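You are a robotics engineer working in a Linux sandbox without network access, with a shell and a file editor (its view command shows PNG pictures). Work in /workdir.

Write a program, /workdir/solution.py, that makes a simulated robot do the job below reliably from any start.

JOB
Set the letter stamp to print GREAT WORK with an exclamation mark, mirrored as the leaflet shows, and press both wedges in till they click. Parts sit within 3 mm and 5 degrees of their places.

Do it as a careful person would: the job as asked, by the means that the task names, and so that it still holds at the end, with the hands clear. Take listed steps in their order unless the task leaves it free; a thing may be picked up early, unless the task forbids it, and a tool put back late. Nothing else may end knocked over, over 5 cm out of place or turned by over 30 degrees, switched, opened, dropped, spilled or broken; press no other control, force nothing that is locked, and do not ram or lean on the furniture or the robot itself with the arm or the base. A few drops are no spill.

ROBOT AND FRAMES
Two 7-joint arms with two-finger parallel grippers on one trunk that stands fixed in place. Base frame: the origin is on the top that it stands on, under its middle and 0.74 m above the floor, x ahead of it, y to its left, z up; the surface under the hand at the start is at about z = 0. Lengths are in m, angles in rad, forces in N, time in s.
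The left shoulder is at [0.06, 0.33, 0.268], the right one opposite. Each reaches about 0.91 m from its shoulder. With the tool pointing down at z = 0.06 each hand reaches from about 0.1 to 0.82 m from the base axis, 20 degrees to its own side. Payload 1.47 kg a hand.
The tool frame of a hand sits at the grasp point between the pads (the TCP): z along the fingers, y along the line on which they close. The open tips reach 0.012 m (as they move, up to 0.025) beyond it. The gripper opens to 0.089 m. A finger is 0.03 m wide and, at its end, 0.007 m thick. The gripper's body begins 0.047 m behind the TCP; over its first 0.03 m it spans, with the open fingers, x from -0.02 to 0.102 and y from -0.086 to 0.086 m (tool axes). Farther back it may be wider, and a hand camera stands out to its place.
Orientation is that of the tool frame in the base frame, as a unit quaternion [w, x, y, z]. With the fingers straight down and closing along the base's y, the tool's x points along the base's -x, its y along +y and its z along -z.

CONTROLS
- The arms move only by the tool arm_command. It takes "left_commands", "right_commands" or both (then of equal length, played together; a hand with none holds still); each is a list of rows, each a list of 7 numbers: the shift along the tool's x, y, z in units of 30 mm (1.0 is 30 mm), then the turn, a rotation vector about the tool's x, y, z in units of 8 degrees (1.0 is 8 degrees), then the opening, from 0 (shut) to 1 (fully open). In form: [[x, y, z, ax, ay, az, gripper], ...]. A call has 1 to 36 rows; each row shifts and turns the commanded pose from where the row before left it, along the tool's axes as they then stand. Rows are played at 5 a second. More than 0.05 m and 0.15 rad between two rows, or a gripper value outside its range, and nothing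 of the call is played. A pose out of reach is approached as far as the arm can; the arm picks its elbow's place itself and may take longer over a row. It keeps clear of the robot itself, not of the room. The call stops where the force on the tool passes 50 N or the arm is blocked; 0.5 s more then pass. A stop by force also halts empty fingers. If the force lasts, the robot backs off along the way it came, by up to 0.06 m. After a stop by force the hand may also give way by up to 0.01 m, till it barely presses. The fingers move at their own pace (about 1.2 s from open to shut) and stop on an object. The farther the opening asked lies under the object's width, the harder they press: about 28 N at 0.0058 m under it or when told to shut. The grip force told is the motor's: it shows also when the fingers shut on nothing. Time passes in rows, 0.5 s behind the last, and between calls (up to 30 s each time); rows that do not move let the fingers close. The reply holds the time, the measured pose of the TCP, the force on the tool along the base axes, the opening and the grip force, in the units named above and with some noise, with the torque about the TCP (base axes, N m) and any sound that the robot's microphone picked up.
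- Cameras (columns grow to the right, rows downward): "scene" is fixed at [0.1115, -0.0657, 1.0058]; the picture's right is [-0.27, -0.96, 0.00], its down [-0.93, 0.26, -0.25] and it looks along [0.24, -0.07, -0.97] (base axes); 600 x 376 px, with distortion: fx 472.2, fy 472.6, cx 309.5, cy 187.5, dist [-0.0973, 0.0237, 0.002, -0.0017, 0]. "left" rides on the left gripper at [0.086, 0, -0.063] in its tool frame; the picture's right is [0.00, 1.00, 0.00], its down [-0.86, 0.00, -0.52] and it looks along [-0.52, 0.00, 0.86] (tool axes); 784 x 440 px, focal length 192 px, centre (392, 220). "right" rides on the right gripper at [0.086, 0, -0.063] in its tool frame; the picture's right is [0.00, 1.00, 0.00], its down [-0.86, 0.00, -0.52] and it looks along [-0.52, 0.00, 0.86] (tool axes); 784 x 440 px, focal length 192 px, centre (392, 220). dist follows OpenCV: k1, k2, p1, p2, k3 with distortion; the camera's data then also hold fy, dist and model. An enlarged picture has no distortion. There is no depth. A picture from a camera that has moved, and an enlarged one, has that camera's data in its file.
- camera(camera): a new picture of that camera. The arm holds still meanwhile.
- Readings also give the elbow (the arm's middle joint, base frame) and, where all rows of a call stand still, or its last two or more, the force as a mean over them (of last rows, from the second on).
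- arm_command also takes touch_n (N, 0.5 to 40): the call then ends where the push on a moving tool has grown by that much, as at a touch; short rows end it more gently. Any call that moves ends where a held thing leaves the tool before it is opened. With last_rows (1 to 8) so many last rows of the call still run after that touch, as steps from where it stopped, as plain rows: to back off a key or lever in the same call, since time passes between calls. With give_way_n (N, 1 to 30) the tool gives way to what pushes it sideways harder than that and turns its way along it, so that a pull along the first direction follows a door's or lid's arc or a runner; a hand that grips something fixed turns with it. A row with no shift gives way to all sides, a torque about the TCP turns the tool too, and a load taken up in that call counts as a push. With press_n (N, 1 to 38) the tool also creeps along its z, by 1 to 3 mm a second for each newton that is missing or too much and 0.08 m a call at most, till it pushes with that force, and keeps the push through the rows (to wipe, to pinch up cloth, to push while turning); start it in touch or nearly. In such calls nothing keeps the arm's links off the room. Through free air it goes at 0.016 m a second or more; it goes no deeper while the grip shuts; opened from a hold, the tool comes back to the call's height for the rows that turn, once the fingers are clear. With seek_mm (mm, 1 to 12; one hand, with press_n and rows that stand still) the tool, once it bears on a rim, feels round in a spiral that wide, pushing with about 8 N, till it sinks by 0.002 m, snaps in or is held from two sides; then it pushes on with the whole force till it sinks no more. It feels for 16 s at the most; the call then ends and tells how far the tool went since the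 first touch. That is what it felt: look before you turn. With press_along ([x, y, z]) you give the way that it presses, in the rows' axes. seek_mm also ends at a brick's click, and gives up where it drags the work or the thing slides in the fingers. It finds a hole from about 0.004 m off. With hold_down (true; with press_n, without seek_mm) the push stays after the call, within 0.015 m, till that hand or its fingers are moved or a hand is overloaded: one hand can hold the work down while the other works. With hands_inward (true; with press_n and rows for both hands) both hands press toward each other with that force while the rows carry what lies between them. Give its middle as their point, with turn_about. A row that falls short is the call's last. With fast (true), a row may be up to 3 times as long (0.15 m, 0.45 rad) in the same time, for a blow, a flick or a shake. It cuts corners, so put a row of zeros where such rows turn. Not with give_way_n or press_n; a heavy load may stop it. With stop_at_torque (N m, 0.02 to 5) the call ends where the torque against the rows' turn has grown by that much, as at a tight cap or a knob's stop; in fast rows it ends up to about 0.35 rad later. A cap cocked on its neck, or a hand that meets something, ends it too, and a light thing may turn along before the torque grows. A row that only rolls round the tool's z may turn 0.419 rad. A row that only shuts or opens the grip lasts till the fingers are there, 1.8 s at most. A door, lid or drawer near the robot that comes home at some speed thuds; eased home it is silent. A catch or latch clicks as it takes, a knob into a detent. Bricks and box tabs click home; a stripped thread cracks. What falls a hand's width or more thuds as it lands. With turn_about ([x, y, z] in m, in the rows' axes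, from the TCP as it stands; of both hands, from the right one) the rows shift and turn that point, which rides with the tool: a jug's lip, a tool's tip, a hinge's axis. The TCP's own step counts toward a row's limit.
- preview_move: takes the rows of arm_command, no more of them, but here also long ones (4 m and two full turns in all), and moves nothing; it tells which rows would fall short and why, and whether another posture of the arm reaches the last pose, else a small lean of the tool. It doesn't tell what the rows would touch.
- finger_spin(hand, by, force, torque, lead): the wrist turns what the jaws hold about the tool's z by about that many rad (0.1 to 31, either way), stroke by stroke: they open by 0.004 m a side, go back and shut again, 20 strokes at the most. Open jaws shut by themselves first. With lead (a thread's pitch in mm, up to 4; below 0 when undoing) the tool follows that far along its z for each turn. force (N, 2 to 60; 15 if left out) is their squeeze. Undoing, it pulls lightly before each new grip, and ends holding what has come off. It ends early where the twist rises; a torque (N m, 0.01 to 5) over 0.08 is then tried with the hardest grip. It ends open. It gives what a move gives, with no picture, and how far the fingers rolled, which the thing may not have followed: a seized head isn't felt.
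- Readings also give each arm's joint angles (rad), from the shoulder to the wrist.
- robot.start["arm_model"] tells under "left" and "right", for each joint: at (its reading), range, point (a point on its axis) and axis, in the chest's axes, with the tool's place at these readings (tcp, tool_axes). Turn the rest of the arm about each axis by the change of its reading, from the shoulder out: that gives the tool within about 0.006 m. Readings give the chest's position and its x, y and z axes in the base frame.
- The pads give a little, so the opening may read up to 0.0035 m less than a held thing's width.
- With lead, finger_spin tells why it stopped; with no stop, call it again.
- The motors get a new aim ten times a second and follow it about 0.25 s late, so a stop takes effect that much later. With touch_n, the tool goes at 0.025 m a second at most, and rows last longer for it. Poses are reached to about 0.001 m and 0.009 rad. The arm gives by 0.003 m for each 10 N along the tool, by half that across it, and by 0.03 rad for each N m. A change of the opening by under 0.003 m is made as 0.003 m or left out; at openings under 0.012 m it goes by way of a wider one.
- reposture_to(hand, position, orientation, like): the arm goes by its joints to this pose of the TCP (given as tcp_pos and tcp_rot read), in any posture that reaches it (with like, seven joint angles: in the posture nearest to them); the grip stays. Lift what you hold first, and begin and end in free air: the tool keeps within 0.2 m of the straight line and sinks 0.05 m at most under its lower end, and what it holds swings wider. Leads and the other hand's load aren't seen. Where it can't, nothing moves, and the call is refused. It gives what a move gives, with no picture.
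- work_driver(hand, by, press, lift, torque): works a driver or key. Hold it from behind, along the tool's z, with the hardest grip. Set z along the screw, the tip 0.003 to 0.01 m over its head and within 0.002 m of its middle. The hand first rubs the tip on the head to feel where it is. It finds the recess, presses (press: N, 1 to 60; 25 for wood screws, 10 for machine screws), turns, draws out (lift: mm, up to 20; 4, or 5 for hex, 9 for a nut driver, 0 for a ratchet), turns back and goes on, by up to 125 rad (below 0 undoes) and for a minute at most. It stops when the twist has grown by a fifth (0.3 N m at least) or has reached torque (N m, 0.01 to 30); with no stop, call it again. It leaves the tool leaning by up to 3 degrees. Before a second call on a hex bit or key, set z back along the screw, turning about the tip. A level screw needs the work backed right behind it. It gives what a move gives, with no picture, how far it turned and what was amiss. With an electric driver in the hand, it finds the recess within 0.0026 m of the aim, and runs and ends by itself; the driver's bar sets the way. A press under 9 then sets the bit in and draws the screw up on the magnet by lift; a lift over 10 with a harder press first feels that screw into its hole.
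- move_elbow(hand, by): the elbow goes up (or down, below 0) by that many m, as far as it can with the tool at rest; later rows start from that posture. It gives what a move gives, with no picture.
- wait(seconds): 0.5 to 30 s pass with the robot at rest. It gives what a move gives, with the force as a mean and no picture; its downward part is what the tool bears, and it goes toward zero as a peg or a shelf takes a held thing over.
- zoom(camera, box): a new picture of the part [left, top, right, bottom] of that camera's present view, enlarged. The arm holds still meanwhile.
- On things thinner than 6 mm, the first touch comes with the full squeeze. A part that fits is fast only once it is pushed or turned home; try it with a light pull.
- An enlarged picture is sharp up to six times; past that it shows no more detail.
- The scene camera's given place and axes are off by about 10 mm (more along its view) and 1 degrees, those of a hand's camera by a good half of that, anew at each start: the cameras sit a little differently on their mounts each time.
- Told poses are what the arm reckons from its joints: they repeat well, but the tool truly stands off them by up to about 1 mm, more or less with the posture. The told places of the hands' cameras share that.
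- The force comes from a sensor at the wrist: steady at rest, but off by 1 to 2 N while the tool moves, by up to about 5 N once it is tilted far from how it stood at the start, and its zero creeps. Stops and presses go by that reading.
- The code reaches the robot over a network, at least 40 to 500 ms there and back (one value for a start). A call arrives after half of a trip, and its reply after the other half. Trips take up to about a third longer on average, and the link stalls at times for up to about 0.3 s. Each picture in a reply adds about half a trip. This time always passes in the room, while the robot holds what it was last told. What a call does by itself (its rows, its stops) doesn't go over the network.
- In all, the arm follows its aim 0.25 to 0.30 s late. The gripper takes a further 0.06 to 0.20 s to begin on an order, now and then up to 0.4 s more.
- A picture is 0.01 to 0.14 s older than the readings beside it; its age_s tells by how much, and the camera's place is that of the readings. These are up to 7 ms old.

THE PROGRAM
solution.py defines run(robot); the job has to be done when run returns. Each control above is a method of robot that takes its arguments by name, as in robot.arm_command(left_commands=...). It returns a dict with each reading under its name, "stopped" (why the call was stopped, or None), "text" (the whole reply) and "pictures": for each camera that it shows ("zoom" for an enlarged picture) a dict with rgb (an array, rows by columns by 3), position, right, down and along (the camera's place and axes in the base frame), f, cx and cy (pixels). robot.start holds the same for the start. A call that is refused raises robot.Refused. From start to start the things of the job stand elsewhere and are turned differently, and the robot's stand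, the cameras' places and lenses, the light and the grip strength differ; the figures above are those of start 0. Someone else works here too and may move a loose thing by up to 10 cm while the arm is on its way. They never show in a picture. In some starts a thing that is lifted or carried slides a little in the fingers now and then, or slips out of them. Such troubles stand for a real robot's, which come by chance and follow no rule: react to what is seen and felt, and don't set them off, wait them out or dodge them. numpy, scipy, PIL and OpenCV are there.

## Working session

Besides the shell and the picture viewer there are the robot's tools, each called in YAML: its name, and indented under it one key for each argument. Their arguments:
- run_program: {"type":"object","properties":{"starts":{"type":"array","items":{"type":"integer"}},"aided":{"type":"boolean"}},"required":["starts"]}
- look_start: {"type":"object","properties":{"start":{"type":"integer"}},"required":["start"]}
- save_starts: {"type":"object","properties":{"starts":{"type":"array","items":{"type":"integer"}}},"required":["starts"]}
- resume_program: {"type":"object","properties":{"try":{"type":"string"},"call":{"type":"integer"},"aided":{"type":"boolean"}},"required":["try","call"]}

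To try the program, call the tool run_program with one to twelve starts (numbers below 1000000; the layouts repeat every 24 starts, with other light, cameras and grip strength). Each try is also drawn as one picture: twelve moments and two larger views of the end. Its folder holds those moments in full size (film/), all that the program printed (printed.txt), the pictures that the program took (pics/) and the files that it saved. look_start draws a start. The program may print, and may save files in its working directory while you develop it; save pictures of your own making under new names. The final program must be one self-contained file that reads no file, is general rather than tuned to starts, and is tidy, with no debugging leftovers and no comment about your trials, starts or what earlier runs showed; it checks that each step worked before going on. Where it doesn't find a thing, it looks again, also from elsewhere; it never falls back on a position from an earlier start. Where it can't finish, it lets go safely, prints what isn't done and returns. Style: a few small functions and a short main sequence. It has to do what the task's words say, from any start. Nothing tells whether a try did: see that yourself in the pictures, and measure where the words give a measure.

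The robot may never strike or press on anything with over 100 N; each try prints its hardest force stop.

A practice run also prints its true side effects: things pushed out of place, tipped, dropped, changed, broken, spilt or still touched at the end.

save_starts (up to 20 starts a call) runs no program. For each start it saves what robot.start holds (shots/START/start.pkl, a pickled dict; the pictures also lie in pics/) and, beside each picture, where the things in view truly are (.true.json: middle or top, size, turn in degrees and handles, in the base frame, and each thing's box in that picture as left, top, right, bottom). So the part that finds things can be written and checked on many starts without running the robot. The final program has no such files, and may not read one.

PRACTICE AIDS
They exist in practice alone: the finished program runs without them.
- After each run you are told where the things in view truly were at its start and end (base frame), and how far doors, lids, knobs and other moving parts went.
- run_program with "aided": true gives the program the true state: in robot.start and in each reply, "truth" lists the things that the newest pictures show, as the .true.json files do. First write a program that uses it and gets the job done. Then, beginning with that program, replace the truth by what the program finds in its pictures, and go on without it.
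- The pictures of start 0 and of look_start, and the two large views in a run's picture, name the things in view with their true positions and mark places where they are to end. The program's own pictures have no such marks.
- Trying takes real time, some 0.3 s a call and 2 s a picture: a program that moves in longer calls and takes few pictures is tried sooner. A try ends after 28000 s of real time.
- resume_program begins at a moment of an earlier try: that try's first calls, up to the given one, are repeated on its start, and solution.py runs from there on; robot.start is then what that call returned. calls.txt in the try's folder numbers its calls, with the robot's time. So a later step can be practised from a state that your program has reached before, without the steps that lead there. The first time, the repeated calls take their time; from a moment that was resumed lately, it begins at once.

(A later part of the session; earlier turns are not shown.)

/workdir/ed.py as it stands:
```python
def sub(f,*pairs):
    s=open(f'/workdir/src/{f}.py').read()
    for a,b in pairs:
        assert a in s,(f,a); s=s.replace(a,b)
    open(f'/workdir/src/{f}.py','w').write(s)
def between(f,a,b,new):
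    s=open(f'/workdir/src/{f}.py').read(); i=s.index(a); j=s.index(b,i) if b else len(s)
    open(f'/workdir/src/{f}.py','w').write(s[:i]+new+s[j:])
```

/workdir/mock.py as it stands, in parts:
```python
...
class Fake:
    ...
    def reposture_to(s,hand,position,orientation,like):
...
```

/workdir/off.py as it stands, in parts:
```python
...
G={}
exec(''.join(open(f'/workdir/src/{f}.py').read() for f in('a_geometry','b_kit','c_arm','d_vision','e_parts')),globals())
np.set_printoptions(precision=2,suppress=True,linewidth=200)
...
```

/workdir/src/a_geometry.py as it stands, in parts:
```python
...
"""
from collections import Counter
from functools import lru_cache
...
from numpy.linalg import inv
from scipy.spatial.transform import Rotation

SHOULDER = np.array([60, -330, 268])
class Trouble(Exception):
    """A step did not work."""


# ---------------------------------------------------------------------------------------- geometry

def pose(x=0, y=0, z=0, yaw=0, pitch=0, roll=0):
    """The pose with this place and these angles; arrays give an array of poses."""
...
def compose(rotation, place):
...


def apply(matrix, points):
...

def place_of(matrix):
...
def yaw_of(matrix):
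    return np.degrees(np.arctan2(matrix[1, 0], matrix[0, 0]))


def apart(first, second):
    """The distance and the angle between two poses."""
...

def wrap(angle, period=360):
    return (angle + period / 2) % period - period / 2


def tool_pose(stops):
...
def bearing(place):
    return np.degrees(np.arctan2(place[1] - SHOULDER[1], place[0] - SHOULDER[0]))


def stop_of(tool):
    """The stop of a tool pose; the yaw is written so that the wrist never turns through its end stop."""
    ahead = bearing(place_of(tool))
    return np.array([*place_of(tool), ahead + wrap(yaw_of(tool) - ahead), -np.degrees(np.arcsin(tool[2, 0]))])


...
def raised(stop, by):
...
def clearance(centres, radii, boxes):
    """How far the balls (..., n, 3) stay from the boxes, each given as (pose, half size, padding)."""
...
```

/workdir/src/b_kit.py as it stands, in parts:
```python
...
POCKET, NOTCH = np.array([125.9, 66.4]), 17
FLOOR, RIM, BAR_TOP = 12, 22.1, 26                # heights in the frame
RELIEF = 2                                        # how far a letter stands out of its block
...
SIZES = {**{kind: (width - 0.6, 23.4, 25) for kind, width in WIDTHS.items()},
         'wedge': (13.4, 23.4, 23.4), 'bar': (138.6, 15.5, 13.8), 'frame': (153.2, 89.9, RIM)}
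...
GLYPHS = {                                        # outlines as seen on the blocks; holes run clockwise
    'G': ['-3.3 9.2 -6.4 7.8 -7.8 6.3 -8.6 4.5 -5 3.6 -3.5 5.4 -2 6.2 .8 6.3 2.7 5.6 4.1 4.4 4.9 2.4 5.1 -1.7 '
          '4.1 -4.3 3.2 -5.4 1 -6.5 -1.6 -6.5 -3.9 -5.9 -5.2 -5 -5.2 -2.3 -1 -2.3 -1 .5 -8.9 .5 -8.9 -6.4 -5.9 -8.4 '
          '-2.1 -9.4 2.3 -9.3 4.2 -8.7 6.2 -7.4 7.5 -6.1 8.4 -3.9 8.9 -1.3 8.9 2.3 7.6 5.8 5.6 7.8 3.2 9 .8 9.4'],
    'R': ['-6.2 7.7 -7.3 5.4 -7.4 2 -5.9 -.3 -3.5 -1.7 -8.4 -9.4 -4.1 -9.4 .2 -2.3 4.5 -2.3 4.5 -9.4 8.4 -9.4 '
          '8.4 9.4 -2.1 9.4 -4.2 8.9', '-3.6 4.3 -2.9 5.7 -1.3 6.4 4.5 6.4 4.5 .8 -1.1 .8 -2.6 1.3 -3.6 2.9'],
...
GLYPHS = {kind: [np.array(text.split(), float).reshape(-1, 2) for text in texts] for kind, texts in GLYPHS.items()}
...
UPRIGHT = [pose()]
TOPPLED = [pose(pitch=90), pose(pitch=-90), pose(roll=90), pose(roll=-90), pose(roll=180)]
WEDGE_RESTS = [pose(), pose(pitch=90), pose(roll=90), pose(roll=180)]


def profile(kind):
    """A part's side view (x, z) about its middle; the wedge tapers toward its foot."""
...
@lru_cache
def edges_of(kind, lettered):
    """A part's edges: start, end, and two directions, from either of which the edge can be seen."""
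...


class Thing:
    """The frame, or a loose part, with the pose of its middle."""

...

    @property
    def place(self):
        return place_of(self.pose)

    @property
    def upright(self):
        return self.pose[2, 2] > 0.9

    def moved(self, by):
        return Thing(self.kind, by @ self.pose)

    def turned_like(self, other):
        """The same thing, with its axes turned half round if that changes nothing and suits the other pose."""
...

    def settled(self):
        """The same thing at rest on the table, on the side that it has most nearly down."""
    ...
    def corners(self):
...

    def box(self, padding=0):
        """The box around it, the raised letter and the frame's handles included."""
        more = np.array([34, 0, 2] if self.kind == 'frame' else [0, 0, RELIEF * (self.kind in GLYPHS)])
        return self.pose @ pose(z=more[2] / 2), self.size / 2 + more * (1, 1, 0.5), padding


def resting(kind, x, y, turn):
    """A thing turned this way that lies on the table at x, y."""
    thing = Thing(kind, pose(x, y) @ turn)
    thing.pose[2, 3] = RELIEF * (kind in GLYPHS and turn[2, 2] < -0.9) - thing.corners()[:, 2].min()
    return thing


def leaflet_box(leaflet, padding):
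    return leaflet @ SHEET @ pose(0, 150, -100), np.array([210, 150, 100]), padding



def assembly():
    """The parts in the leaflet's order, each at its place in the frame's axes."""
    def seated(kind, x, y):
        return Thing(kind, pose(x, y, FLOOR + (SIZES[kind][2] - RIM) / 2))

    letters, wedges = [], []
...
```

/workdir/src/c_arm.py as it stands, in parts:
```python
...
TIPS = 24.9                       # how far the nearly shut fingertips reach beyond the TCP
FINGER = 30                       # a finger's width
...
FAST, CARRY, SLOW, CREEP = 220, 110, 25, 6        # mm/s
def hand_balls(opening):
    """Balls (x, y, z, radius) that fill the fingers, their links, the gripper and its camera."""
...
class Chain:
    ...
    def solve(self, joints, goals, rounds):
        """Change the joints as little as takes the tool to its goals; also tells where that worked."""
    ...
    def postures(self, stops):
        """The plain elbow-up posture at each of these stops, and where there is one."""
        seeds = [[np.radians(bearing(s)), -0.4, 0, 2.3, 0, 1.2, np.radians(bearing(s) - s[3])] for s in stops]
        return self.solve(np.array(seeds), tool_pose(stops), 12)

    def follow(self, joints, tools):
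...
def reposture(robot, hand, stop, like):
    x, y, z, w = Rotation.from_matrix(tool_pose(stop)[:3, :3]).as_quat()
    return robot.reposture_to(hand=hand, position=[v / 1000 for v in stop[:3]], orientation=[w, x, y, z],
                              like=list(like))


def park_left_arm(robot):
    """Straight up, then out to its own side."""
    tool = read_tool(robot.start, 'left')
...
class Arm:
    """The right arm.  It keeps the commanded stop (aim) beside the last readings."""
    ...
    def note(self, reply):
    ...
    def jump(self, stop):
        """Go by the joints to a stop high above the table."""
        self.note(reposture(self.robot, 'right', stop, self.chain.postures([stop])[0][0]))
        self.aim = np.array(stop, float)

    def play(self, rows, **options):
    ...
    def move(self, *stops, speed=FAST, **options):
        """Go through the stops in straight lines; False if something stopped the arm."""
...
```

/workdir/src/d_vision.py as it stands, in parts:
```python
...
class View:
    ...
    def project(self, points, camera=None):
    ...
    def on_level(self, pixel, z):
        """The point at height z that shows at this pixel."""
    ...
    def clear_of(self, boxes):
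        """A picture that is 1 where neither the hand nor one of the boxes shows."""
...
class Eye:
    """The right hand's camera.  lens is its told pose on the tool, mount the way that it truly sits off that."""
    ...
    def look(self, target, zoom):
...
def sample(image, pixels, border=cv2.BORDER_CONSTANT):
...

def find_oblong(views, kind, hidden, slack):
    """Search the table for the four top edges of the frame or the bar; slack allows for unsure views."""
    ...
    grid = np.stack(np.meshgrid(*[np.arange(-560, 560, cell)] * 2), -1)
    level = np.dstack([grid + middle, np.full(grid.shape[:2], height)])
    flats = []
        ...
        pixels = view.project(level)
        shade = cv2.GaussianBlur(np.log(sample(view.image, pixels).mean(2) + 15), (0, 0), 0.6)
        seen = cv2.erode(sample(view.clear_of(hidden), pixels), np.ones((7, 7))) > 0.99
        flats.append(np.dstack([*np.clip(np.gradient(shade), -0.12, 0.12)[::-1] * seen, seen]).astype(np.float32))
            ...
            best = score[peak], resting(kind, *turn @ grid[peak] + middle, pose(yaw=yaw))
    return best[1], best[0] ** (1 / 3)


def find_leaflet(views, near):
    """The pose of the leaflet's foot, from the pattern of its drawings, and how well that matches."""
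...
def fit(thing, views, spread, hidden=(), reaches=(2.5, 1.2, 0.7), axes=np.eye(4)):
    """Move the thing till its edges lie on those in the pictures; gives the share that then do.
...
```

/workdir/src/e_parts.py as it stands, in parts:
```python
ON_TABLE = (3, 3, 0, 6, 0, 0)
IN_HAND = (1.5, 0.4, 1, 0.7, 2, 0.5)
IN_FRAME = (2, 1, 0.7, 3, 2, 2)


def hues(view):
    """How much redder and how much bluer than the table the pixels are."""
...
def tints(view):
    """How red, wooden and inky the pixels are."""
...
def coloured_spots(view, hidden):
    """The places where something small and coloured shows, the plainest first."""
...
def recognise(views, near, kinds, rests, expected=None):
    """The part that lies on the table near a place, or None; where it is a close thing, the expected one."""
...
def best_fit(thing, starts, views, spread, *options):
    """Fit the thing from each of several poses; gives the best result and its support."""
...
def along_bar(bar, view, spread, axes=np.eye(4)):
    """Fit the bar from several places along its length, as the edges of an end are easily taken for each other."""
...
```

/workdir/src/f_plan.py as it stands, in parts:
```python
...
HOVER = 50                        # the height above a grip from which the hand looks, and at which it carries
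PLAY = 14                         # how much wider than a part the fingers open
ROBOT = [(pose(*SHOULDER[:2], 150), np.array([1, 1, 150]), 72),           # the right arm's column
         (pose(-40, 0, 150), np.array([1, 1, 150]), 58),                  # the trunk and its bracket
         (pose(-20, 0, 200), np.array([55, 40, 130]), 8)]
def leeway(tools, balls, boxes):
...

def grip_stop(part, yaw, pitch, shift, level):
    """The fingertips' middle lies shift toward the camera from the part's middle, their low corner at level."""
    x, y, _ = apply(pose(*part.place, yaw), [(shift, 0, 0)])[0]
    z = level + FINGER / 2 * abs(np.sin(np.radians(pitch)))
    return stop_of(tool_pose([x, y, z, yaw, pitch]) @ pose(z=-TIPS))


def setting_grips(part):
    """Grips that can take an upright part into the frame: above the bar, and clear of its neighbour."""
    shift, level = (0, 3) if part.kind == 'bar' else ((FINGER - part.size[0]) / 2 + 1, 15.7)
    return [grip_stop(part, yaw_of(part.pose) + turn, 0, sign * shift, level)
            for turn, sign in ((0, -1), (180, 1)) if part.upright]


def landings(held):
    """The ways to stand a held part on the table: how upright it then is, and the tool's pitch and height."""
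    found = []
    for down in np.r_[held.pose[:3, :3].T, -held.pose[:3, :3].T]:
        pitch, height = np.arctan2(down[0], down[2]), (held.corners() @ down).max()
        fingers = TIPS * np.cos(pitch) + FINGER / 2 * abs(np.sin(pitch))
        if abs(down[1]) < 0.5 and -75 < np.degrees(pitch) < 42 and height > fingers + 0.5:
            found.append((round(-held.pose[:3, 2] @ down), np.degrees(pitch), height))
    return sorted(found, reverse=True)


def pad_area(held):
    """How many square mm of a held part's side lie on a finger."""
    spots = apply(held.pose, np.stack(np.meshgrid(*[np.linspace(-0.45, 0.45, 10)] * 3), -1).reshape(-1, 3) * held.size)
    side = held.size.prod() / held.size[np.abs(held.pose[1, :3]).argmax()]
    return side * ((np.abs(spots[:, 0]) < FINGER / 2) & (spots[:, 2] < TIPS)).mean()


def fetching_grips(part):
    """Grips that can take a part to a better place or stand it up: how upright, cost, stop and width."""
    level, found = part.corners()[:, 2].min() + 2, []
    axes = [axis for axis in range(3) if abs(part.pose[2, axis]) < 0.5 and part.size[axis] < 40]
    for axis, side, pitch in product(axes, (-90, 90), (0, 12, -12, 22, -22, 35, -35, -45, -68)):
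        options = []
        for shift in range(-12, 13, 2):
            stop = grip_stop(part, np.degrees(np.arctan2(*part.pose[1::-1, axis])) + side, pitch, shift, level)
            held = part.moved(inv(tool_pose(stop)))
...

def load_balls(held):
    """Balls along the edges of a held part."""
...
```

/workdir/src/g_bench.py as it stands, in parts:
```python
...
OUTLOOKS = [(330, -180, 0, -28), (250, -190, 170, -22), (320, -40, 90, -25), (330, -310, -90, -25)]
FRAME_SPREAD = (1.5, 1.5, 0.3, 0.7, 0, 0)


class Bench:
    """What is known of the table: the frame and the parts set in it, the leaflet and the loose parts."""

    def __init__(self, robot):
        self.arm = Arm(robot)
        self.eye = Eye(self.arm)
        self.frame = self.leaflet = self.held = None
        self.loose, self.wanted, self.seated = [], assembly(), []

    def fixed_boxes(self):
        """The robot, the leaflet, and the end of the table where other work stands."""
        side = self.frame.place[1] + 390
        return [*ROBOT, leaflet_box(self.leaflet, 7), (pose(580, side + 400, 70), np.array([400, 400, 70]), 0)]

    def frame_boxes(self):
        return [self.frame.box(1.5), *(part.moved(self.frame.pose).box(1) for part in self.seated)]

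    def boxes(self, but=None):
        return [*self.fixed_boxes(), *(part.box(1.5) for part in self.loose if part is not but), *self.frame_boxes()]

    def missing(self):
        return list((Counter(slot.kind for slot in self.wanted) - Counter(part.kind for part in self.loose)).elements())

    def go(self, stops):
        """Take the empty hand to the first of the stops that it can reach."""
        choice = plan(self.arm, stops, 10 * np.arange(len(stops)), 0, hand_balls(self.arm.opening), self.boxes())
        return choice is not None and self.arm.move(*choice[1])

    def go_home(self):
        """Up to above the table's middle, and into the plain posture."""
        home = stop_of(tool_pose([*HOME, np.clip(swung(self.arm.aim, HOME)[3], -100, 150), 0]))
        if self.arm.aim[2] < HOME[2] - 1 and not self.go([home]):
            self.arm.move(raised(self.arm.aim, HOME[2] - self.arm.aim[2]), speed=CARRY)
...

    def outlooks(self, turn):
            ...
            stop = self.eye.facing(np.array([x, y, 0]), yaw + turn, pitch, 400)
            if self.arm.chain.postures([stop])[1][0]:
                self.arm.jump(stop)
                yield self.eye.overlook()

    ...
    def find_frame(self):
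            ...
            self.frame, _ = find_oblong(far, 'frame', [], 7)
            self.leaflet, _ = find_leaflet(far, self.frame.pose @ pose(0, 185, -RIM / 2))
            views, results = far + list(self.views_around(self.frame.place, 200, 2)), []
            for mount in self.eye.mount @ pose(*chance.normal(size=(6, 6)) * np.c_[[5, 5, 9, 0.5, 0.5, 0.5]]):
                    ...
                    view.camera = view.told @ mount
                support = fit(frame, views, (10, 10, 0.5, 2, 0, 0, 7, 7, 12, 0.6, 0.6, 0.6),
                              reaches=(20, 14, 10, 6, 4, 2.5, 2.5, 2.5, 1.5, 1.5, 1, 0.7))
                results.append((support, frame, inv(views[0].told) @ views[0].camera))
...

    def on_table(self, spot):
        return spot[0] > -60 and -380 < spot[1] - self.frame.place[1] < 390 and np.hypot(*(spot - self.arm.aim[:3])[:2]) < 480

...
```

View /workdir/v/m1.png

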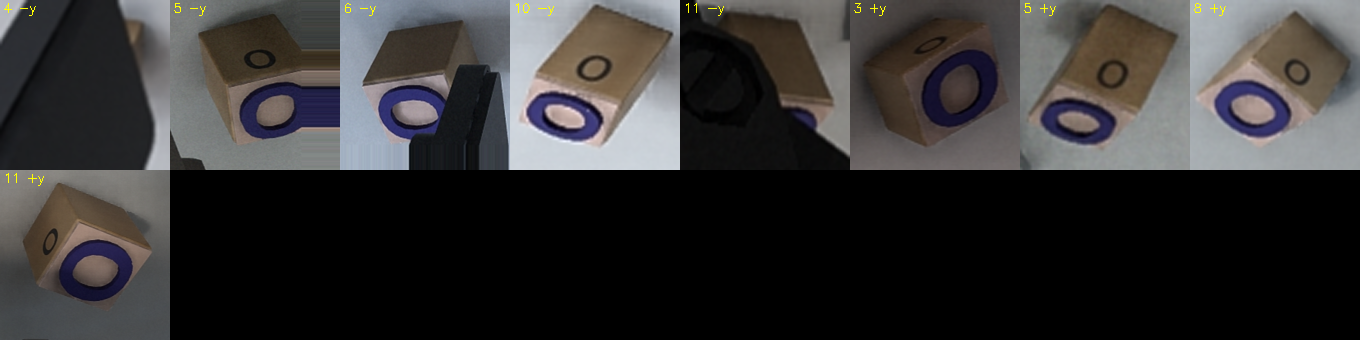

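```bash
cd /workdir && cp -r src /tmp/src_012 && python3 - <<'E'
from ed import *
# ---------------- geometry
sub('a_geometry',
("from scipy.spatial.transform import Rotation","from scipy import ndimage\nfrom scipy.spatial.transform import Rotation"),
("np.arctan2(matrix[1, 0], matrix[0, 0])","np.arctan2(matrix[..., 1, 0], matrix[..., 0, 0])"),
("""    return np.degrees(np.arctan2(place[1] - SHOULDER[1], place[0] - SHOULDER[0]))
""","""    x, y = np.moveaxis(np.asarray(place)[..., :2] - SHOULDER[:2], -1, 0)
    return np.degrees(np.arctan2(y, x))
"""),
("""    return np.array([*place_of(tool), ahead + wrap(yaw_of(tool) - ahead), -np.degrees(np.arcsin(tool[2, 0]))])
""","""    angles = np.stack([ahead + wrap(yaw_of(tool) - ahead), -np.degrees(np.arcsin(tool[..., 2, 0]))], -1)
    return np.concatenate([place_of(tool), angles], -1)
"""),
("def wrap(angle","""def flat_distance(first, second):
    return np.linalg.norm(first[..., :2] - second[..., :2], axis=-1)


def wrap(angle"""),
)
# ---------------- kit
sub('b_kit',
("WEDGE_RESTS = [pose(), pose(pitch=90), pose(roll=90), pose(roll=180)]","""WEDGE_RESTS = [pose(), pose(pitch=90), pose(roll=90), pose(roll=180)]
FRAME_BODY = [((0, 0, -5), (76.6, 45, 6)), *(((0, y, 0), (76.6, 5.9, 11)) for y in (-39.1, 39.1)),
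              *(((x, 0, 0), (6.9, 45, 11)) for x in (-69.8, 69.8))]       # floor and walls: middle, half size
HANDLES = [((x, 0, 0), (17, 12, 11)) for x in (-93, 93)]"""),
("""    @property
    def upright(self):
        return self.pose[2, 2] > 0.9
""","""    @property
    def upright(self):
        return self.stance((0, 0, 1)) == 1

    def stance(self, up):
        \"\"\"1 if it is upright with this direction up; the less, the more quarter turns it takes to get it so.\"\"\"
        x, _, z = np.round(up @ self.pose[:3, :3])
        return min(abs(z) + abs(x) / 2, 1) if self.kind == 'bar' else z
"""),
("""    def box(self, padding=0):
        \"\"\"The box around it, the raised letter and the frame's handles included.\"\"\"
        more = np.array([34, 0, 2] if self.kind == 'frame' else [0, 0, RELIEF * (self.kind in GLYPHS)])
        return self.pose @ pose(z=more[2] / 2), self.size / 2 + more * (1, 1, 0.5), padding
""","""    def box(self, padding=0):
        \"\"\"The box around it, a raised letter included.\"\"\"
        relief = RELIEF * (self.kind in GLYPHS)
        return self.pose @ pose(z=relief / 2), (self.size + (0, 0, relief)) / 2, padding

    def boxes(self, pieces, padding):
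        return [(self.pose @ pose(*middle), np.array(half), padding) for middle, half in pieces]

    def squared(self):
        \"\"\"The same thing, given in the tool's axes, as the closing fingers centre and turn it.\"\"\"
        across = self.pose[:3, np.abs(self.pose[1, :3]).argmax()]
        turn, _ = Rotation.align_vectors([(0, np.sign(across[1]), 0)], [across])
        return Thing(self.kind, compose(turn * Rotation.from_matrix(self.pose[:3, :3]), self.place * (1, 0, 1)))


class Stray(Thing):
    \"\"\"A part that lies askew or on something else.  Its pose is rough; it reaches up to top.\"\"\"

    def __init__(self, kind, where, top):
        super().__init__(kind, where)
        self.top = top
"""),
("padding\n\n\n\ndef assembly","padding\n\n\ndef assembly"),
("edges_of(kind, lettered)","edges_of(kind, lettered)"),
)
# ---------------- arm
sub('c_arm',
("""        \"\"\"Go by the joints to a stop high above the table.\"\"\"
        self.note(reposture(self.robot, 'right', stop, self.chain.postures([stop])[0][0]))
        self.aim = np.array(stop, float)
""","""        \"\"\"Go by the joints to a stop high above the table; False if that can't be done.\"\"\"
        (joints,), (able,) = self.chain.postures([stop])
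        reply = able and reposture(self.robot, 'right', stop, joints)
        if reply:
            self.note(reply)
            self.aim = stop_of(self.tool) if reply['stopped'] else np.array(stop, float)
        return bool(reply) and not reply['stopped']
"""),
("""    x, y, z, w = Rotation.from_matrix(tool_pose(stop)[:3, :3]).as_quat()
    return robot.reposture_to(hand=hand, position=[v / 1000 for v in stop[:3]], orientation=[w, x, y, z],
                              like=list(like))
""","""    x, y, z, w = Rotation.from_matrix(tool_pose(stop)[:3, :3]).as_quat()
    try:
        return robot.reposture_to(hand=hand, position=[v / 1000 for v in stop[:3]], orientation=[w, x, y, z],
                                  like=list(like))
    except robot.Refused:
        return None
"""),
("""        seeds = [[np.radians(bearing(s)), -0.4, 0, 2.3, 0, 1.2, np.radians(bearing(s) - s[3])] for s in stops]
        return self.solve(np.array(seeds), tool_pose(stops), 12)
""","""        stops = np.asarray(stops)
        seeds = np.tile([0, -0.4, 0, 2.3, 0, 1.2, 0], (len(stops), 1))
        seeds[:, 0], seeds[:, 6] = np.radians([bearing(stops), bearing(stops) - stops[:, 3]])
        return self.solve(seeds, tool_pose(stops), 12)
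"""),
)
# ---------------- vision
sub('d_vision',
("""        shade = cv2.GaussianBlur(np.log(sample(view.image, pixels).mean(2) + 15), (0, 0), 0.6)
""","""        grey = np.maximum(sample(view.image, pixels).mean(2), (kind == 'bar') * np.median(view.image) / 2)
        shade = cv2.GaussianBlur(np.log(grey + 15), (0, 0), 0.6)
"""),
("def find_oblong(views, kind, hidden, slack):","def find_oblong(views, kind, hidden, slack, lift=0):"),
("np.full(grid.shape[:2], height)","np.full(grid.shape[:2], height + lift)"),
("    return best[1], best[0] ** (1 / 3)","    return best[1].moved(pose(z=lift)), best[0] ** (1 / 3)"),
)
s=open('src/e_parts.py').read()
s+='''


def stray_middle(views, near, known):
    """The middle of a coloured thing near a place that the known boxes do not account for, or None."""
    span = np.arange(-110, 110, 2)
    grid = np.stack(np.meshgrid(span + near[0], span + near[1], np.arange(1, 72, 2)), -1)
    rows, states = grid.reshape(len(span), -1, 3), []
    for view in views:
        red, blue = hues(view)
        state = np.where((red > 0.09) | (red + blue > 0.25), 1, -1).astype(np.float32) * view.clear_of(known)
        states.append(sample(state, view.project(rows)).reshape(grid.shape[:3]))
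    votes = np.sum(np.greater(states, 0.5), 0) * np.all(np.greater(states, -0.5), 0)
    lumps, _ = ndimage.label(votes >= 2)
    sizes = np.bincount(lumps.ravel(), votes.ravel())[1:]
    sizes[sizes > 40000] = 0
    if sizes.max(initial=0) < 400:
        return None
    lump = lumps == sizes.argmax() + 1
    return np.average(grid[lump], 0, votes[lump] ** 2)


def fallen_block(views, near, kind, known):
    """A block or wedge that has fallen near a place: at rest on the table or as a stray.  None if there is none."""
    middle = stray_middle(views, near, known)
    if middle is None:
        return None
    rests = WEDGE_RESTS if kind == 'wedge' else UPRIGHT + TOPPLED
    part = middle[2] < 24 and recognise(views, middle, [kind], rests)
    return part or Stray(kind, resting(kind, *middle[:2], pose()).pose, middle[2] + 8)


def fallen_bar(views, hidden):
    """The bar as a stray, with either end on the table, the frame or a block.  None if it isn't seen."""
    length, _, height = SIZES['bar']
    starts = []
    for view in views:
        bar, _ = find_oblong([view], 'bar', hidden, 3, FLOOR)
        ends = view.project(apply(bar.pose, [(x * length / 2, 0, height / 2) for x in (-1, 1)]))
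        for lifts in product((0, FLOOR, RIM + 2), repeat=2):
            first, second = (view.on_level(end, lift + height) for end, lift in zip(ends, lifts))
            x, y, z = second - first
            top = pose(*(first + second) / 2, *np.degrees([np.arctan2(y, x), -np.arctan2(z, length)]))
            starts.append(top @ pose(z=-height / 2))
    bar, _ = best_fit(Thing('bar', starts[0]), starts, views, ANYHOW, hidden, (6, 4, 2.5, 1.5))
    starts = bar.pose @ pose(np.array([[-3], [0], [3]]), roll=np.array([0, 30, -30, 90])).reshape(-1, 4, 4)
    bar, support = best_fit(bar, starts, views, ANYHOW, hidden)
    return Stray('bar', bar.pose, bar.place[2] + height / 2) if support > 0.35 else None
'''
s=s.replace("IN_FRAME = (2, 1, 0.7, 3, 2, 2)","IN_FRAME = (2, 1, 0.7, 3, 2, 2)\nANYHOW = (5, 5, 5, 4, 4, 10)")
open('src/e_parts.py','w').write(s)
# ---------------- planning
between('f_plan','def grip_stop','def load_balls','''def grip_stop(part, yaw, pitch, shift, level):
    """The fingertips' middle lies shift toward the camera from the part's middle, their low corner at level."""
    tips = pose(*part.place[:2], level + FINGER / 2 * abs(np.sin(np.radians(pitch))), yaw) @ pose(shift)
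    return stop_of(tips @ pose(pitch=pitch, roll=180) @ pose(z=-TIPS))


def setting_grips(part):
    """Grips that can take an upright part into the frame: above the bar, and clear of its neighbour."""
    shift, level = (0, 3) if part.kind == 'bar' else ((FINGER - part.size[0]) / 2 + 1, 15.7)
    return [Grip(grip_stop(part, yaw_of(part.pose) + turn, 0, sign * shift, level), part.size[1], 0, 1)
            for turn, sign in ((0, -1), (180, 1)) if part.upright]


def landings(held):
    """The ways to stand a held part on the table, the best first: its stance, the tool's pitch and height,
    and how far the fingertips then stay above the table."""
    found = []
    for down in np.r_[held.pose[:3, :3].T, -held.pose[:3, :3].T]:
        pitch, height = np.arctan2(down[0], down[2]), (held.corners() @ down).max()
        spare = height - TIPS * np.cos(pitch) - FINGER / 2 * abs(np.sin(pitch))
        if abs(down[1]) < 0.7 and -75 < np.degrees(pitch) < 42:
            found.append((held.stance(-down), np.degrees(pitch), height, spare))
    return sorted(found, reverse=True)


def pad_area(held):
    """How many square mm of a held part's side lie on a finger."""
    spots = apply(held.pose, np.stack(np.meshgrid(*[np.linspace(-0.45, 0.45, 10)] * 3), -1).reshape(-1, 3) * held.size)
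    side = held.size.prod() / held.size[np.abs(held.pose[1, :3]).argmax()]
    return side * ((np.abs(spots[:, 0]) < FINGER / 2) & (spots[:, 2] < TIPS)).mean()


def fetching_grips(part):
    """Grips that can take a part from the table to a better place, or stand it up."""
    level, found = max(part.place[2] - 12, 2), []
    axes = [axis for axis in range(3) if abs(part.pose[2, axis]) < 0.5 and part.size[axis] < 40]
    for axis, side, pitch in product(axes, (-90, 90), (0, 12, -12, 22, -22, 35, -35, -45, -68)):
        options, shifts = [], np.arange(-12, 13, 2)
        stops = grip_stop(part, np.degrees(np.arctan2(*part.pose[1::-1, axis])) + side, pitch, shifts, level)
        for stop, shift, tool in zip(stops, shifts, tool_pose(stops)):
            held = part.moved(inv(tool))
            area = min(pad_area(held), 300)
            options += [Grip(stop, part.size[axis], abs(pitch) / 6 + abs(shift) / 10 - area / 20 - 60 * stance, stance)
                        for stance, _, _, spare in landings(held) if area > 60 and spare > 0.5]
        found += sorted(options, key=lambda grip: grip.cost)[:1]
    return found


def rough_grips(part, heading):
    """Wide grips from any side and at any level, for a part that lies in a tight place or askew."""
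    if part.kind == 'bar':
        width, yaws, levels = 22, yaw_of(part.pose) + np.array([0, 180]), np.arange(2, 44, 3)
    else:
        width, yaws, levels = 36, heading + np.arange(0, 360, 15), (2, RIM + 2, BAR_TOP + 1.5, TYPE_TOP + 1.5)
    top = part.top if isinstance(part, Stray) else part.corners()[:, 2].max()
    yaw, pitch, shift, level = np.transpose([choice for choice in product(yaws, (0, -20, 20, -40), range(-16, 17, 4), levels)
                                             if choice[3] < max(top - 3, 3)])
    costs = np.maximum(level - top + 25, 0) + abs(shift) / 2 + abs(pitch) / 4 + abs(wrap(yaw - yaws[0], 90)) / 8
    return [Grip(stop, width, cost, 0) for stop, cost in zip(grip_stop(part, yaw, pitch, shift, level), costs)]


def can_go_on(arm, part, moves, boxes):
    """For each of the moves of a resting part, whether the hand could then set it, or stand it up further."""
    grips = setting_grips(part) or [grip for grip in fetching_grips(part) if grip.stance > part.stance((0, 0, 1))]
    if not grips:
        return np.zeros(len(moves))
    tools = (moves[:, None] @ tool_pose([grip.stop for grip in grips])).reshape(-1, 4, 4)
    able = (leeway(tools, hand_balls(26 + PLAY), boxes) > 4) & arm.chain.postures(stop_of(tools))[1]
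    return able.reshape(len(moves), -1).any(1)


def rise_over(part):
    """How far the hand rises from a grip to get clear of the part."""
    return HOVER + max(part.corners()[:, 2].max() - 2 * HOVER, 0) * 1.3


''')
sub('f_plan',("ROBOT = [","Grip = namedtuple('Grip', 'stop width cost stance')                       # stance: the best that it can give the part\nROBOT = ["))
sub('a_geometry',("from collections import Counter","from collections import Counter, namedtuple"))
sub('b_kit',("FLOOR, RIM, BAR_TOP = 12, 22.1, 26                # heights in the frame","FLOOR, RIM, BAR_TOP, TYPE_TOP = 12, 22.1, 26, 39  # heights in the frame"))
# ---------------- bench
between('g_bench','class Bench','    def missing','''class Bench:
    """What is known of the table: the frame and the parts set in it, the leaflet and the loose parts."""

    def __init__(self, robot):
        self.arm = Arm(robot)
        self.eye = Eye(self.arm)
        self.frame = self.leaflet = self.held = self.middle = self.lost_at = None
        self.loose, self.wanted, self.seated, self.bad_grips = [], assembly(), [], []

    def fixed_boxes(self):
        """The robot, the leaflet, and the end of the table where other work stands."""
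        other_work = pose(580, self.middle[1] + LEFT + 400, 70), np.array([400, 400, 70]), 0
        return [*ROBOT, leaflet_box(self.leaflet, 7), other_work]

    def seated_boxes(self, padding):
        return [part.moved(self.frame.pose).box(padding) for part in self.seated]

    def loose_boxes(self, padding, but=None):
        return [part.box(padding) for part in self.loose if part is not but]

    def frame_boxes(self):
        return [*self.frame.boxes(FRAME_BODY + HANDLES, 1.5), *self.seated_boxes(1)]

    def boxes(self, but=None):
        return [*self.fixed_boxes(), *self.loose_boxes(1.5, but), *self.frame_boxes()]

    def coloured_boxes(self):
        """All that is known and could be taken for a block or a wedge."""
        return [leaflet_box(self.leaflet, 2), *self.frame.boxes(HANDLES, 1.5), *self.seated_boxes(1.5)[1:],
                *(part.box(2) for part in self.loose if part.kind != 'bar')]

''')
sub('g_bench',
("FRAME_SPREAD = (1.5, 1.5, 0.3, 0.7, 0, 0)","FRAME_SPREAD = (1.5, 1.5, 0.3, 0.7, 0, 0)\nLEFT, RIGHT = 390, 368            # how far the job's part of the table reaches to either side of the frame"),
("""            if self.arm.chain.postures([stop])[1][0]:
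                self.arm.jump(stop)
                yield""","""            if self.arm.jump(stop):
                yield"""),
("""            self.leaflet, _ = find_leaflet(far, self.frame.pose @ pose(0, 185, -RIM / 2))
""","""            if not self.seated:
                self.leaflet, _ = find_leaflet(far, self.frame.pose @ pose(0, 185, -RIM / 2))
                self.middle = self.frame.place
"""),
("""                support = fit(frame, views, (10, 10, 0.5, 2, 0, 0, 7, 7, 12, 0.6, 0.6, 0.6),
                              reaches=(20, 14, 10, 6, 4, 2.5, 2.5, 2.5, 1.5, 1.5, 1, 0.7))""",
"""                support = fit(frame, views, (10, 10, 0.5, 2, 0, 0, 7, 7, 12, 0.6, 0.6, 0.6), self.seated_boxes(3),
                              (20, 14, 10, 6, 4, 2.5, 2.5, 2.5, 1.5, 1.5, 1, 0.7))"""),
)
between('g_bench','    def on_table',None,'''    def is_new(self, place, room):
        """Whether the place lies on the job's part of the table, and no known part lies there."""
        return (place[0] > -60 and -RIGHT < place[1] - self.middle[1] < LEFT
                and all(flat_distance(place, part.place) > room for part in self.loose))

    def identify(self, spot):
        """Look closely at a coloured spot: the wedge or upright block that lies there, or None."""
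        view = self.eye.look(spot, 6)
        is_red = sample(tints(view), view.project(spot)[None, None])[0, 0, 0] > 0.5
        return recognise([view], spot, *((['wedge'], WEDGE_RESTS) if is_red else (GLYPHS, UPRIGHT)))

    def survey(self, turn):
        """Look the table over and note the loose parts that are not known yet; gives the spots that stay unclear."""
        views, unclear = [], []
        self.go_home()
        for view in self.outlooks(turn):
            views.append(view)
            for spot in coloured_spots(view, [*self.coloured_boxes(), self.frame.box(2)]):
                if set(self.missing()) - {'bar'} and self.is_new(spot, 16) and flat_distance(spot, self.arm.aim) < 480:
                    part = self.identify(spot)
                    self.loose += [part] if part and self.is_new(part.place, 12) else []
                    unclear.append(spot)
            if not self.missing():
                break
        self.leaflet, _ = find_leaflet(views, self.leaflet)
        if 'bar' in self.missing():
            bar, score = find_oblong(views, 'bar', [leaflet_box(self.leaflet, 2), self.frame.box(3)], 3)
            self.loose += [bar] * int(score > 0.04)
        return [spot for spot in unclear if self.is_new(spot, 16)]

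    def examine(self, place, kind):
        """Look at a place from all sides for a part that has fallen, and note how it lies."""
        views = list(self.views_around(place, *((220, 1.8) if kind == 'bar' else (190, 2.5))))
        if len(views) > 1:
            known = self.coloured_boxes()
            part = fallen_bar(views, known) if kind == 'bar' else fallen_block(views, place, kind, known)
            self.loose += [part] if part and self.is_new(part.place, 0) else []

    def search(self, kind):
        """Look for the parts of this kind, from more and more sides, till all of them are known."""
        for turn in (0, 35, -35):
            if kind not in self.missing():
                return
            self.loose = self.loose if turn == 0 else []
            spots = self.survey(turn)
            places = [self.frame.place, self.lost_at, *spots] if self.lost_at is not None else []
            while places and kind in self.missing():
                place = min(places, key=lambda place: flat_distance(place, self.lost_at))
                if flat_distance(place, self.lost_at) < 250:
                    self.examine(np.array([*place[:2], 20]), kind)
                places = [other for other in places if flat_distance(other, place) > 40]

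    def find(self, kind):
        """The loose part of this kind that is to be taken next: a stray, else the handiest one."""
        self.search(kind)
        parts = [part for part in self.loose if part.kind == kind]
        if not parts:
            raise Trouble(f'no {kind} was found')
        return max(parts, key=lambda part: (isinstance(part, Stray), part.upright, -flat_distance(part.place, self.middle)))
''')
E
cat > src/h_handle.py <<'E'


# ---------------------------------------------------------------------------------------- handling

def look_again(bench, part):
    """See from above the grip how the part lies now; None if it isn't there."""
    if part.kind != 'bar':
        kinds, rests = (['wedge'], WEDGE_RESTS) if part.kind == 'wedge' else (GLYPHS, UPRIGHT)
        return recognise([bench.eye.look(part.place, 4)], part.place, kinds, rests, expected=part)
    view = bench.eye.look(part.place, 1.7)
    shifts = pose(*part.place, yaw_of(part.pose)) @ pose(*np.transpose(list(product(range(-6, 7, 3), range(-16, 17, 8)))))
    for roll in (0, 90):
        bar = resting('bar', *part.place[:2], compose(Rotation.from_matrix(part.pose[:3, :3]), 0) @ pose(roll=roll))
        starts = shifts @ inv(pose(*part.place, yaw_of(part.pose))) @ bar.pose
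        bar, support = best_fit(bar, starts, [view], (4, 4, 0, 3, 0, 0), bench.frame_boxes(), (5, 3, 2.5, 1.2, 0.7))
        if support > 0.4:
            return along_bar(bar, view, ON_TABLE)[0]
    return None


def approach(bench, part, grips):
    """Go to above the best grip that can be reached and has not failed before; gives it, or None."""
    arm, bad = bench.arm, np.reshape(bench.bad_grips, (-1, 5))
    grips = [grip for grip in grips if (np.abs(grip.stop - bad).max(1) > 10).all()]
    if not grips:
        return None
    stops, widths, costs, _ = map(np.array, zip(*grips))
    balls = np.r_[hand_balls(widths.max() + PLAY), hand_balls(widths.min() / 2)]
    choice = plan(arm, stops, costs, rise_over(part), balls, bench.boxes(but=part))
    if choice is None:
        return None
    arm.opening = widths[choice[0]] + PLAY
    if not arm.move(*choice[1][:-1]):
        bench.bad_grips.append(choice[1][-1])
        raise Trouble(f'the way to the {part.kind} was blocked')
    return grips[choice[0]]


def take(bench, part, stop, widths):
    """Go down to the stop, grip the part, which is between so and so wide, and lift it."""
    arm, opening = bench.arm, bench.arm.opening
    if arm.move(raised(stop, rise_over(part) - 18), speed=CARRY) and arm.move(stop, speed=SLOW, touch_n=8):
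        arm.grip(0)
        if widths[0] < arm.width < widths[1]:
            bench.held = part.moved(inv(arm.tool)).squared()
            carry(bench, raised(stop, HOVER))
            return
        arm.grip(opening)
    arm.move(raised(stop, rise_over(part)), speed=CARRY)
    bench.bad_grips.append(stop)
    raise Trouble(f'the fingers did not get hold of the {part.kind}')


def pick(bench, part, grips):
    """Lift a part off the table with one of the grips, after a close look; False if none can be reached."""
    grip = approach(bench, part, grips)
    if grip is None:
        return False
    seen = look_again(bench, part)
    bench.loose.remove(part)
    if seen is None:
        bench.bad_grips.append(grip.stop)
        raise Trouble(f'the {part.kind} is not where it was')
    seen = seen.turned_like(part.pose)
    distance, angle = apart(part.pose, seen.pose)
    if seen.kind != part.kind or distance > 6 or angle > 8:
        bench.loose.append(seen)
        raise Trouble(f'the {part.kind} lies otherwise than expected')
    take(bench, seen, stop_of(seen.pose @ inv(part.pose) @ tool_pose(grip.stop)), grip.width + np.array([-5.5, 5.5]))
    if part.kind == 'bar' and (bench.arm.width < 15.1) != (grip.width < 15.1):
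        bench.held.pose = bench.held.pose @ pose(roll=90)
        raise Trouble('the bar lies on another side than expected')
    return True


def carry(bench, *stops, speed=CARRY, **options):
    """Move with the held part; False if it was stopped by a touch."""
    width = bench.arm.width
    arrived = bench.arm.move(*stops, speed=speed, **options)
    if not arrived:
        bench.arm.grip(0)
    if bench.arm.width < width / 2:
        kind, bench.held = bench.held.kind, None
        raise Trouble(f'the {kind} slipped out')
    return arrived


def check_hold(bench):
    """See how the part sits in the fingers, where it may have slid."""
    held = bench.held
    view = bench.eye.look(apply(bench.arm.tool, [held.place])[0], 1.5 if held.kind == 'bar' else 4)
    slides = [pose(x, 0, z, pitch=turn) for x, z, turn in product((0, -4, 4), (0, 4, 8, -4), (0, -6, 6, -14, 14))]
    for tried in (slides[:1], slides):
        starts = [view.tool @ pose(*held.place) @ slide @ pose(*-held.place) @ held.pose for slide in tried]
        seen, support = best_fit(held, starts, [view], IN_HAND, (), (3, 2, 1.2, 0.7), view.tool)
        if held.kind == 'bar':
            seen, support = along_bar(seen, view, IN_HAND, view.tool)
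        if support > 0.6:
            break
    if support > 0.35:
        bench.held = seen.moved(inv(view.tool))


def let_go(bench, play):
    """Open the fingers and lift them off the part; gives the part as it is left."""
    arm, part = bench.arm, bench.held.moved(bench.arm.tool)
    arm.grip(arm.width + 2 + play)
    bench.held = None
    arm.move(raised(arm.aim, rise_over(part)), speed=CARRY)
    return part


def free_spots(bench):
    """Places on the table with room around them that the hand can reach from any side."""
    spots = np.array(list(product(range(180, 480, 30), bench.middle[1] + np.arange(100 - RIGHT, LEFT - 50, 30), [15])))
    reach = flat_distance(spots, SHOULDER)
    return spots[(clearance(spots[:, None], 46, bench.boxes()) > 0) & (reach > 340) & (reach < 620)]


def put_down(bench):
    """Stand the held part on a free spot, as upright as the grip allows; gives it as it is left."""
    arm, held, boxes = bench.arm, bench.held, bench.boxes()
    moves = np.array([pose(*spot[:2], 0, yaw) for spot in free_spots(bench) for yaw in range(-180, 180, 30)])
    way = sum(flat_distance(place_of(moves), end) for end in (arm.aim, bench.frame.place))
    goals, costs, spares = [], [], []
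    for stance, pitch, height, spare in landings(held):
        tool = tool_pose([0, 0, height + max(0.5 - spare, 0), 0, pitch])
        tool[:2, 3] = -place_of(tool @ held.pose)[:2]
        stops = stop_of(moves @ tool)
        merit = 60 * stance + 20 * can_go_on(arm, held.moved(tool), moves, boxes) + 30 * min(spare, 0)
        goals += list(stops)
        costs += list(way / 60 + abs(stops[:, 3] - arm.aim[3]) / 90 - merit)
        spares += [max(spare - 0.5, 0)] * len(stops)
    choice = plan(arm, goals, np.array(costs), HOVER + 10, np.r_[hand_balls(arm.width + PLAY), load_balls(held)], boxes)
    if choice is None or not carry(bench, *choice[1][:-1]):
        raise Trouble(f'the {held.kind} could not be taken to a free place')
    goal, spare = choice[1][-1], min(spares[choice[0]], 45)
    carry(bench, raised(goal, 14), speed=2 * SLOW)
    carry(bench, raised(goal, -spare), speed=2 * CREEP, touch_n=4)
    return let_go(bench, PLAY).settled()


def fetch(bench, part):
    """Take a part that lies awkwardly to a free spot, and stand it up if that can be done."""
    if not isinstance(part, Stray) and pick(bench, part, fetching_grips(part)):
        bench.loose.append(put_down(bench))
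        return
    grip = approach(bench, part, rough_grips(part, yaw_of(bench.frame.pose)))
    bench.loose.remove(part)
    if grip is None:
        bench.bad_grips.clear()
        raise Trouble(f'the {part.kind} is out of reach')
    take(bench, part, grip.stop, (8, 42))
    bench.lost_at = put_down(bench).place


def check_frame(bench):
    """See where the frame stands now."""
    view = bench.eye.look(bench.frame.place, 1.6)
    hidden = [*bench.seated_boxes(1.5), bench.held.moved(view.tool).box(2)]
    frame, support = best_fit(bench.frame, [bench.frame.pose], [view], FRAME_SPREAD, hidden)
    if support < 0.3:
        raise FrameMoved('the frame is not where it was')
    bench.frame = frame


def stop_at(bench, slot, x, y, z, yaw=0):
    """The stop that holds the part this far off its place in the frame."""
    return stop_of(bench.frame.pose @ slot.pose @ pose(x, y, z, yaw) @ inv(bench.held.pose))


def above_place(bench, slot):
    return (inv(bench.frame.pose @ slot.pose) @ bench.arm.tool @ bench.held.pose)[2, 3]


def lower_block(bench, slot, attempt):
    """Feel for the rim, move over against the bar, go down into the line and along it to the place.

    Each further attempt goes down farther along the line, in case the block before stands in the way.
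    """
    def stops(*path):
        return [stop_at(bench, slot, gap, y * np.sign(slot.place[1]), z + error) for y, z in path]

    room = slot.place[0] + (POCKET[0] - slot.size[0]) / 2
    gap, error, rim = 0 if slot.kind == 'wedge' else -min(2.5 + 4 * attempt, room - 2), 0, RIM - FLOOR
    if not carry(bench, *stops((2, 32), (2, rim + 4)), speed=SLOW, touch_n=6):
        return False
    if not carry(bench, *stops((2, rim - 4)), speed=CREEP, touch_n=4):
        error = above_place(bench, slot) - rim - 0.6
        carry(bench, *stops((2, rim + 1.8), (-1, rim + 1.8)), speed=2 * CREEP)
    carry(bench, *stops((-1, rim - 4), (0, 1.5), (0, 0.8)), speed=2 * CREEP, touch_n=8)
    height = above_place(bench, slot)
    if height - error > (7 if slot.kind == 'wedge' else 3):
        return False
    if gap:
        carry(bench, stop_at(bench, slot, 0, 0, height), speed=CREEP, touch_n=5)
    return True


def lower_bar(bench, slot):
    """Straight down; an end that bears on the rim is felt into its notch."""
    carry(bench, stop_at(bench, slot, 0, 0, 14), speed=SLOW, touch_n=5)
    carry(bench, stop_at(bench, slot, 0, 0, 0.8), speed=CREEP, touch_n=5)
    for _ in range(3):
        if above_place(bench, slot) < 2.5:
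            break
        bench.arm.play([[0] * 7] * 2, press_n=8, seek_mm=3)
        bench.arm.aim = stop_of(bench.arm.tool)
    return above_place(bench, slot) < 2.5


def set_in_frame(bench, slot):
    """Carry the held part to its place, lower it in and let go."""
    arm, held = bench.arm, bench.held
    turns = (0, 180) if held.kind == 'bar' else (0,)
    if held.pose[2, 2] > 0:
        held.pose = held.pose @ pose(roll=180)
    balls, boxes = np.r_[hand_balls(arm.width), load_balls(held)], [*bench.fixed_boxes(), *bench.loose_boxes(1.5)]
    choice = plan(arm, [stop_at(bench, slot, 0, 0, 0, turn) for turn in turns], 0, HOVER - FLOOR, balls, boxes)
    if choice is None or not carry(bench, *choice[1][:-1]):
        raise Trouble(f'the {held.kind} could not be taken to the frame')
    held.pose = held.pose @ pose(yaw=turns[choice[0]])
    for attempt in range(4):
        check_frame(bench)
        check_hold(bench)
        if lower_bar(bench, slot) if held.kind == 'bar' else lower_block(bench, slot, attempt):
            let_go(bench, 6)
            return
        carry(bench, raised(arm.aim, HOVER - FLOOR - above_place(bench, slot)), speed=SLOW)
    raise Trouble(f'the {held.kind} does not go into its place')


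def is_in_place(bench, slot):
    """Whether a picture shows the part within 3 mm and 5 degrees of its place."""
    due = slot.moved(bench.frame.pose)
    view = bench.eye.look(due.place, 1.6 if slot.kind == 'bar' else 4)
    seen, support = best_fit(due, due.pose @ pose(np.array([0, -2, 2])), [view], IN_FRAME)
    distance, angle = apart(due.pose, seen.pose)
    return support > 0.25 and distance < 3 and angle < 5


def press_wedge(bench, slot, clicks):
    """Press on the wedge with the shut fingertips, harder and harder, till one more click has been heard."""
    arm, wedge = bench.arm, slot.moved(bench.frame.pose)
    yaw = arm.aim[3] + wrap(yaw_of(wedge.pose) - arm.aim[3], 180)
    shift = -np.cos(np.radians(yaw - yaw_of(wedge.pose))) * (FINGER / 2 - 4)
    top = grip_stop(wedge, yaw, 0, shift, FLOOR + slot.size[2])
    arm.grip(0)
    arm.move(raised(top, 12), speed=CARRY)
    for depth in (4, 9, 13, 16, 19, 22):
        if not arm.move(raised(top, -depth), speed=2 * CREEP) or arm.clicks > clicks:
            break
    arm.move(raised(top, HOVER), speed=2 * SLOW)
    return arm.clicks > clicks


def place(bench, slot):
    """One step toward having the part in its place; True once it is there."""
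    part = bench.find(slot.kind)
    bench.go_home()
    if isinstance(part, Stray) or not pick(bench, part, setting_grips(part)):
        fetch(bench, part)
        return False
    set_in_frame(bench, slot)
    if not is_in_place(bench, slot):
        raise Trouble(f'the {slot.kind} does not sit in its place')
    return True


def install(bench, slot):
    """Find the part for this place and set it there; a step that fails is begun anew."""
    clicks = bench.arm.clicks
    for _ in range(25):
        try:
            if place(bench, slot):
                break
        except Trouble as trouble:
            print(f'Trying again: {trouble}.')
            bench.lost_at = bench.arm.aim[:3]
            if bench.held:
                bench.loose.append(put_down(bench))
            if isinstance(trouble, FrameMoved):
                bench.go_home()
                bench.find_frame()
    else:
        raise Trouble(f'the {slot.kind} could not be set')
    bench.wanted.remove(slot)
    bench.seated.append(slot)
    bench.bad_grips.clear()
    if slot.kind == 'wedge' and not any(press_wedge(bench, slot, clicks) for _ in range(2)):
        print('A wedge did not click.')


def run(robot):
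    bench = Bench(robot)
    try:
        park_left_arm(robot)
        bench.arm.move(raised(bench.arm.aim, max(360 - bench.arm.aim[2], 0)))
        bench.find_frame()
        for slot in list(bench.wanted):
            install(bench, slot)
    except Trouble as trouble:
        print(f'Stopped: {trouble}.')
    bench.go_home()
E
python3 - <<'E'
import sys; sys.path.insert(0,'/workdir')
from ed import *
sub('a_geometry',('''    """A step did not work."""
''','''    """A step did not work."""


class FrameMoved(Trouble):
    """The frame has to be found anew."""
'''))
E
```

```text
(no output)
```

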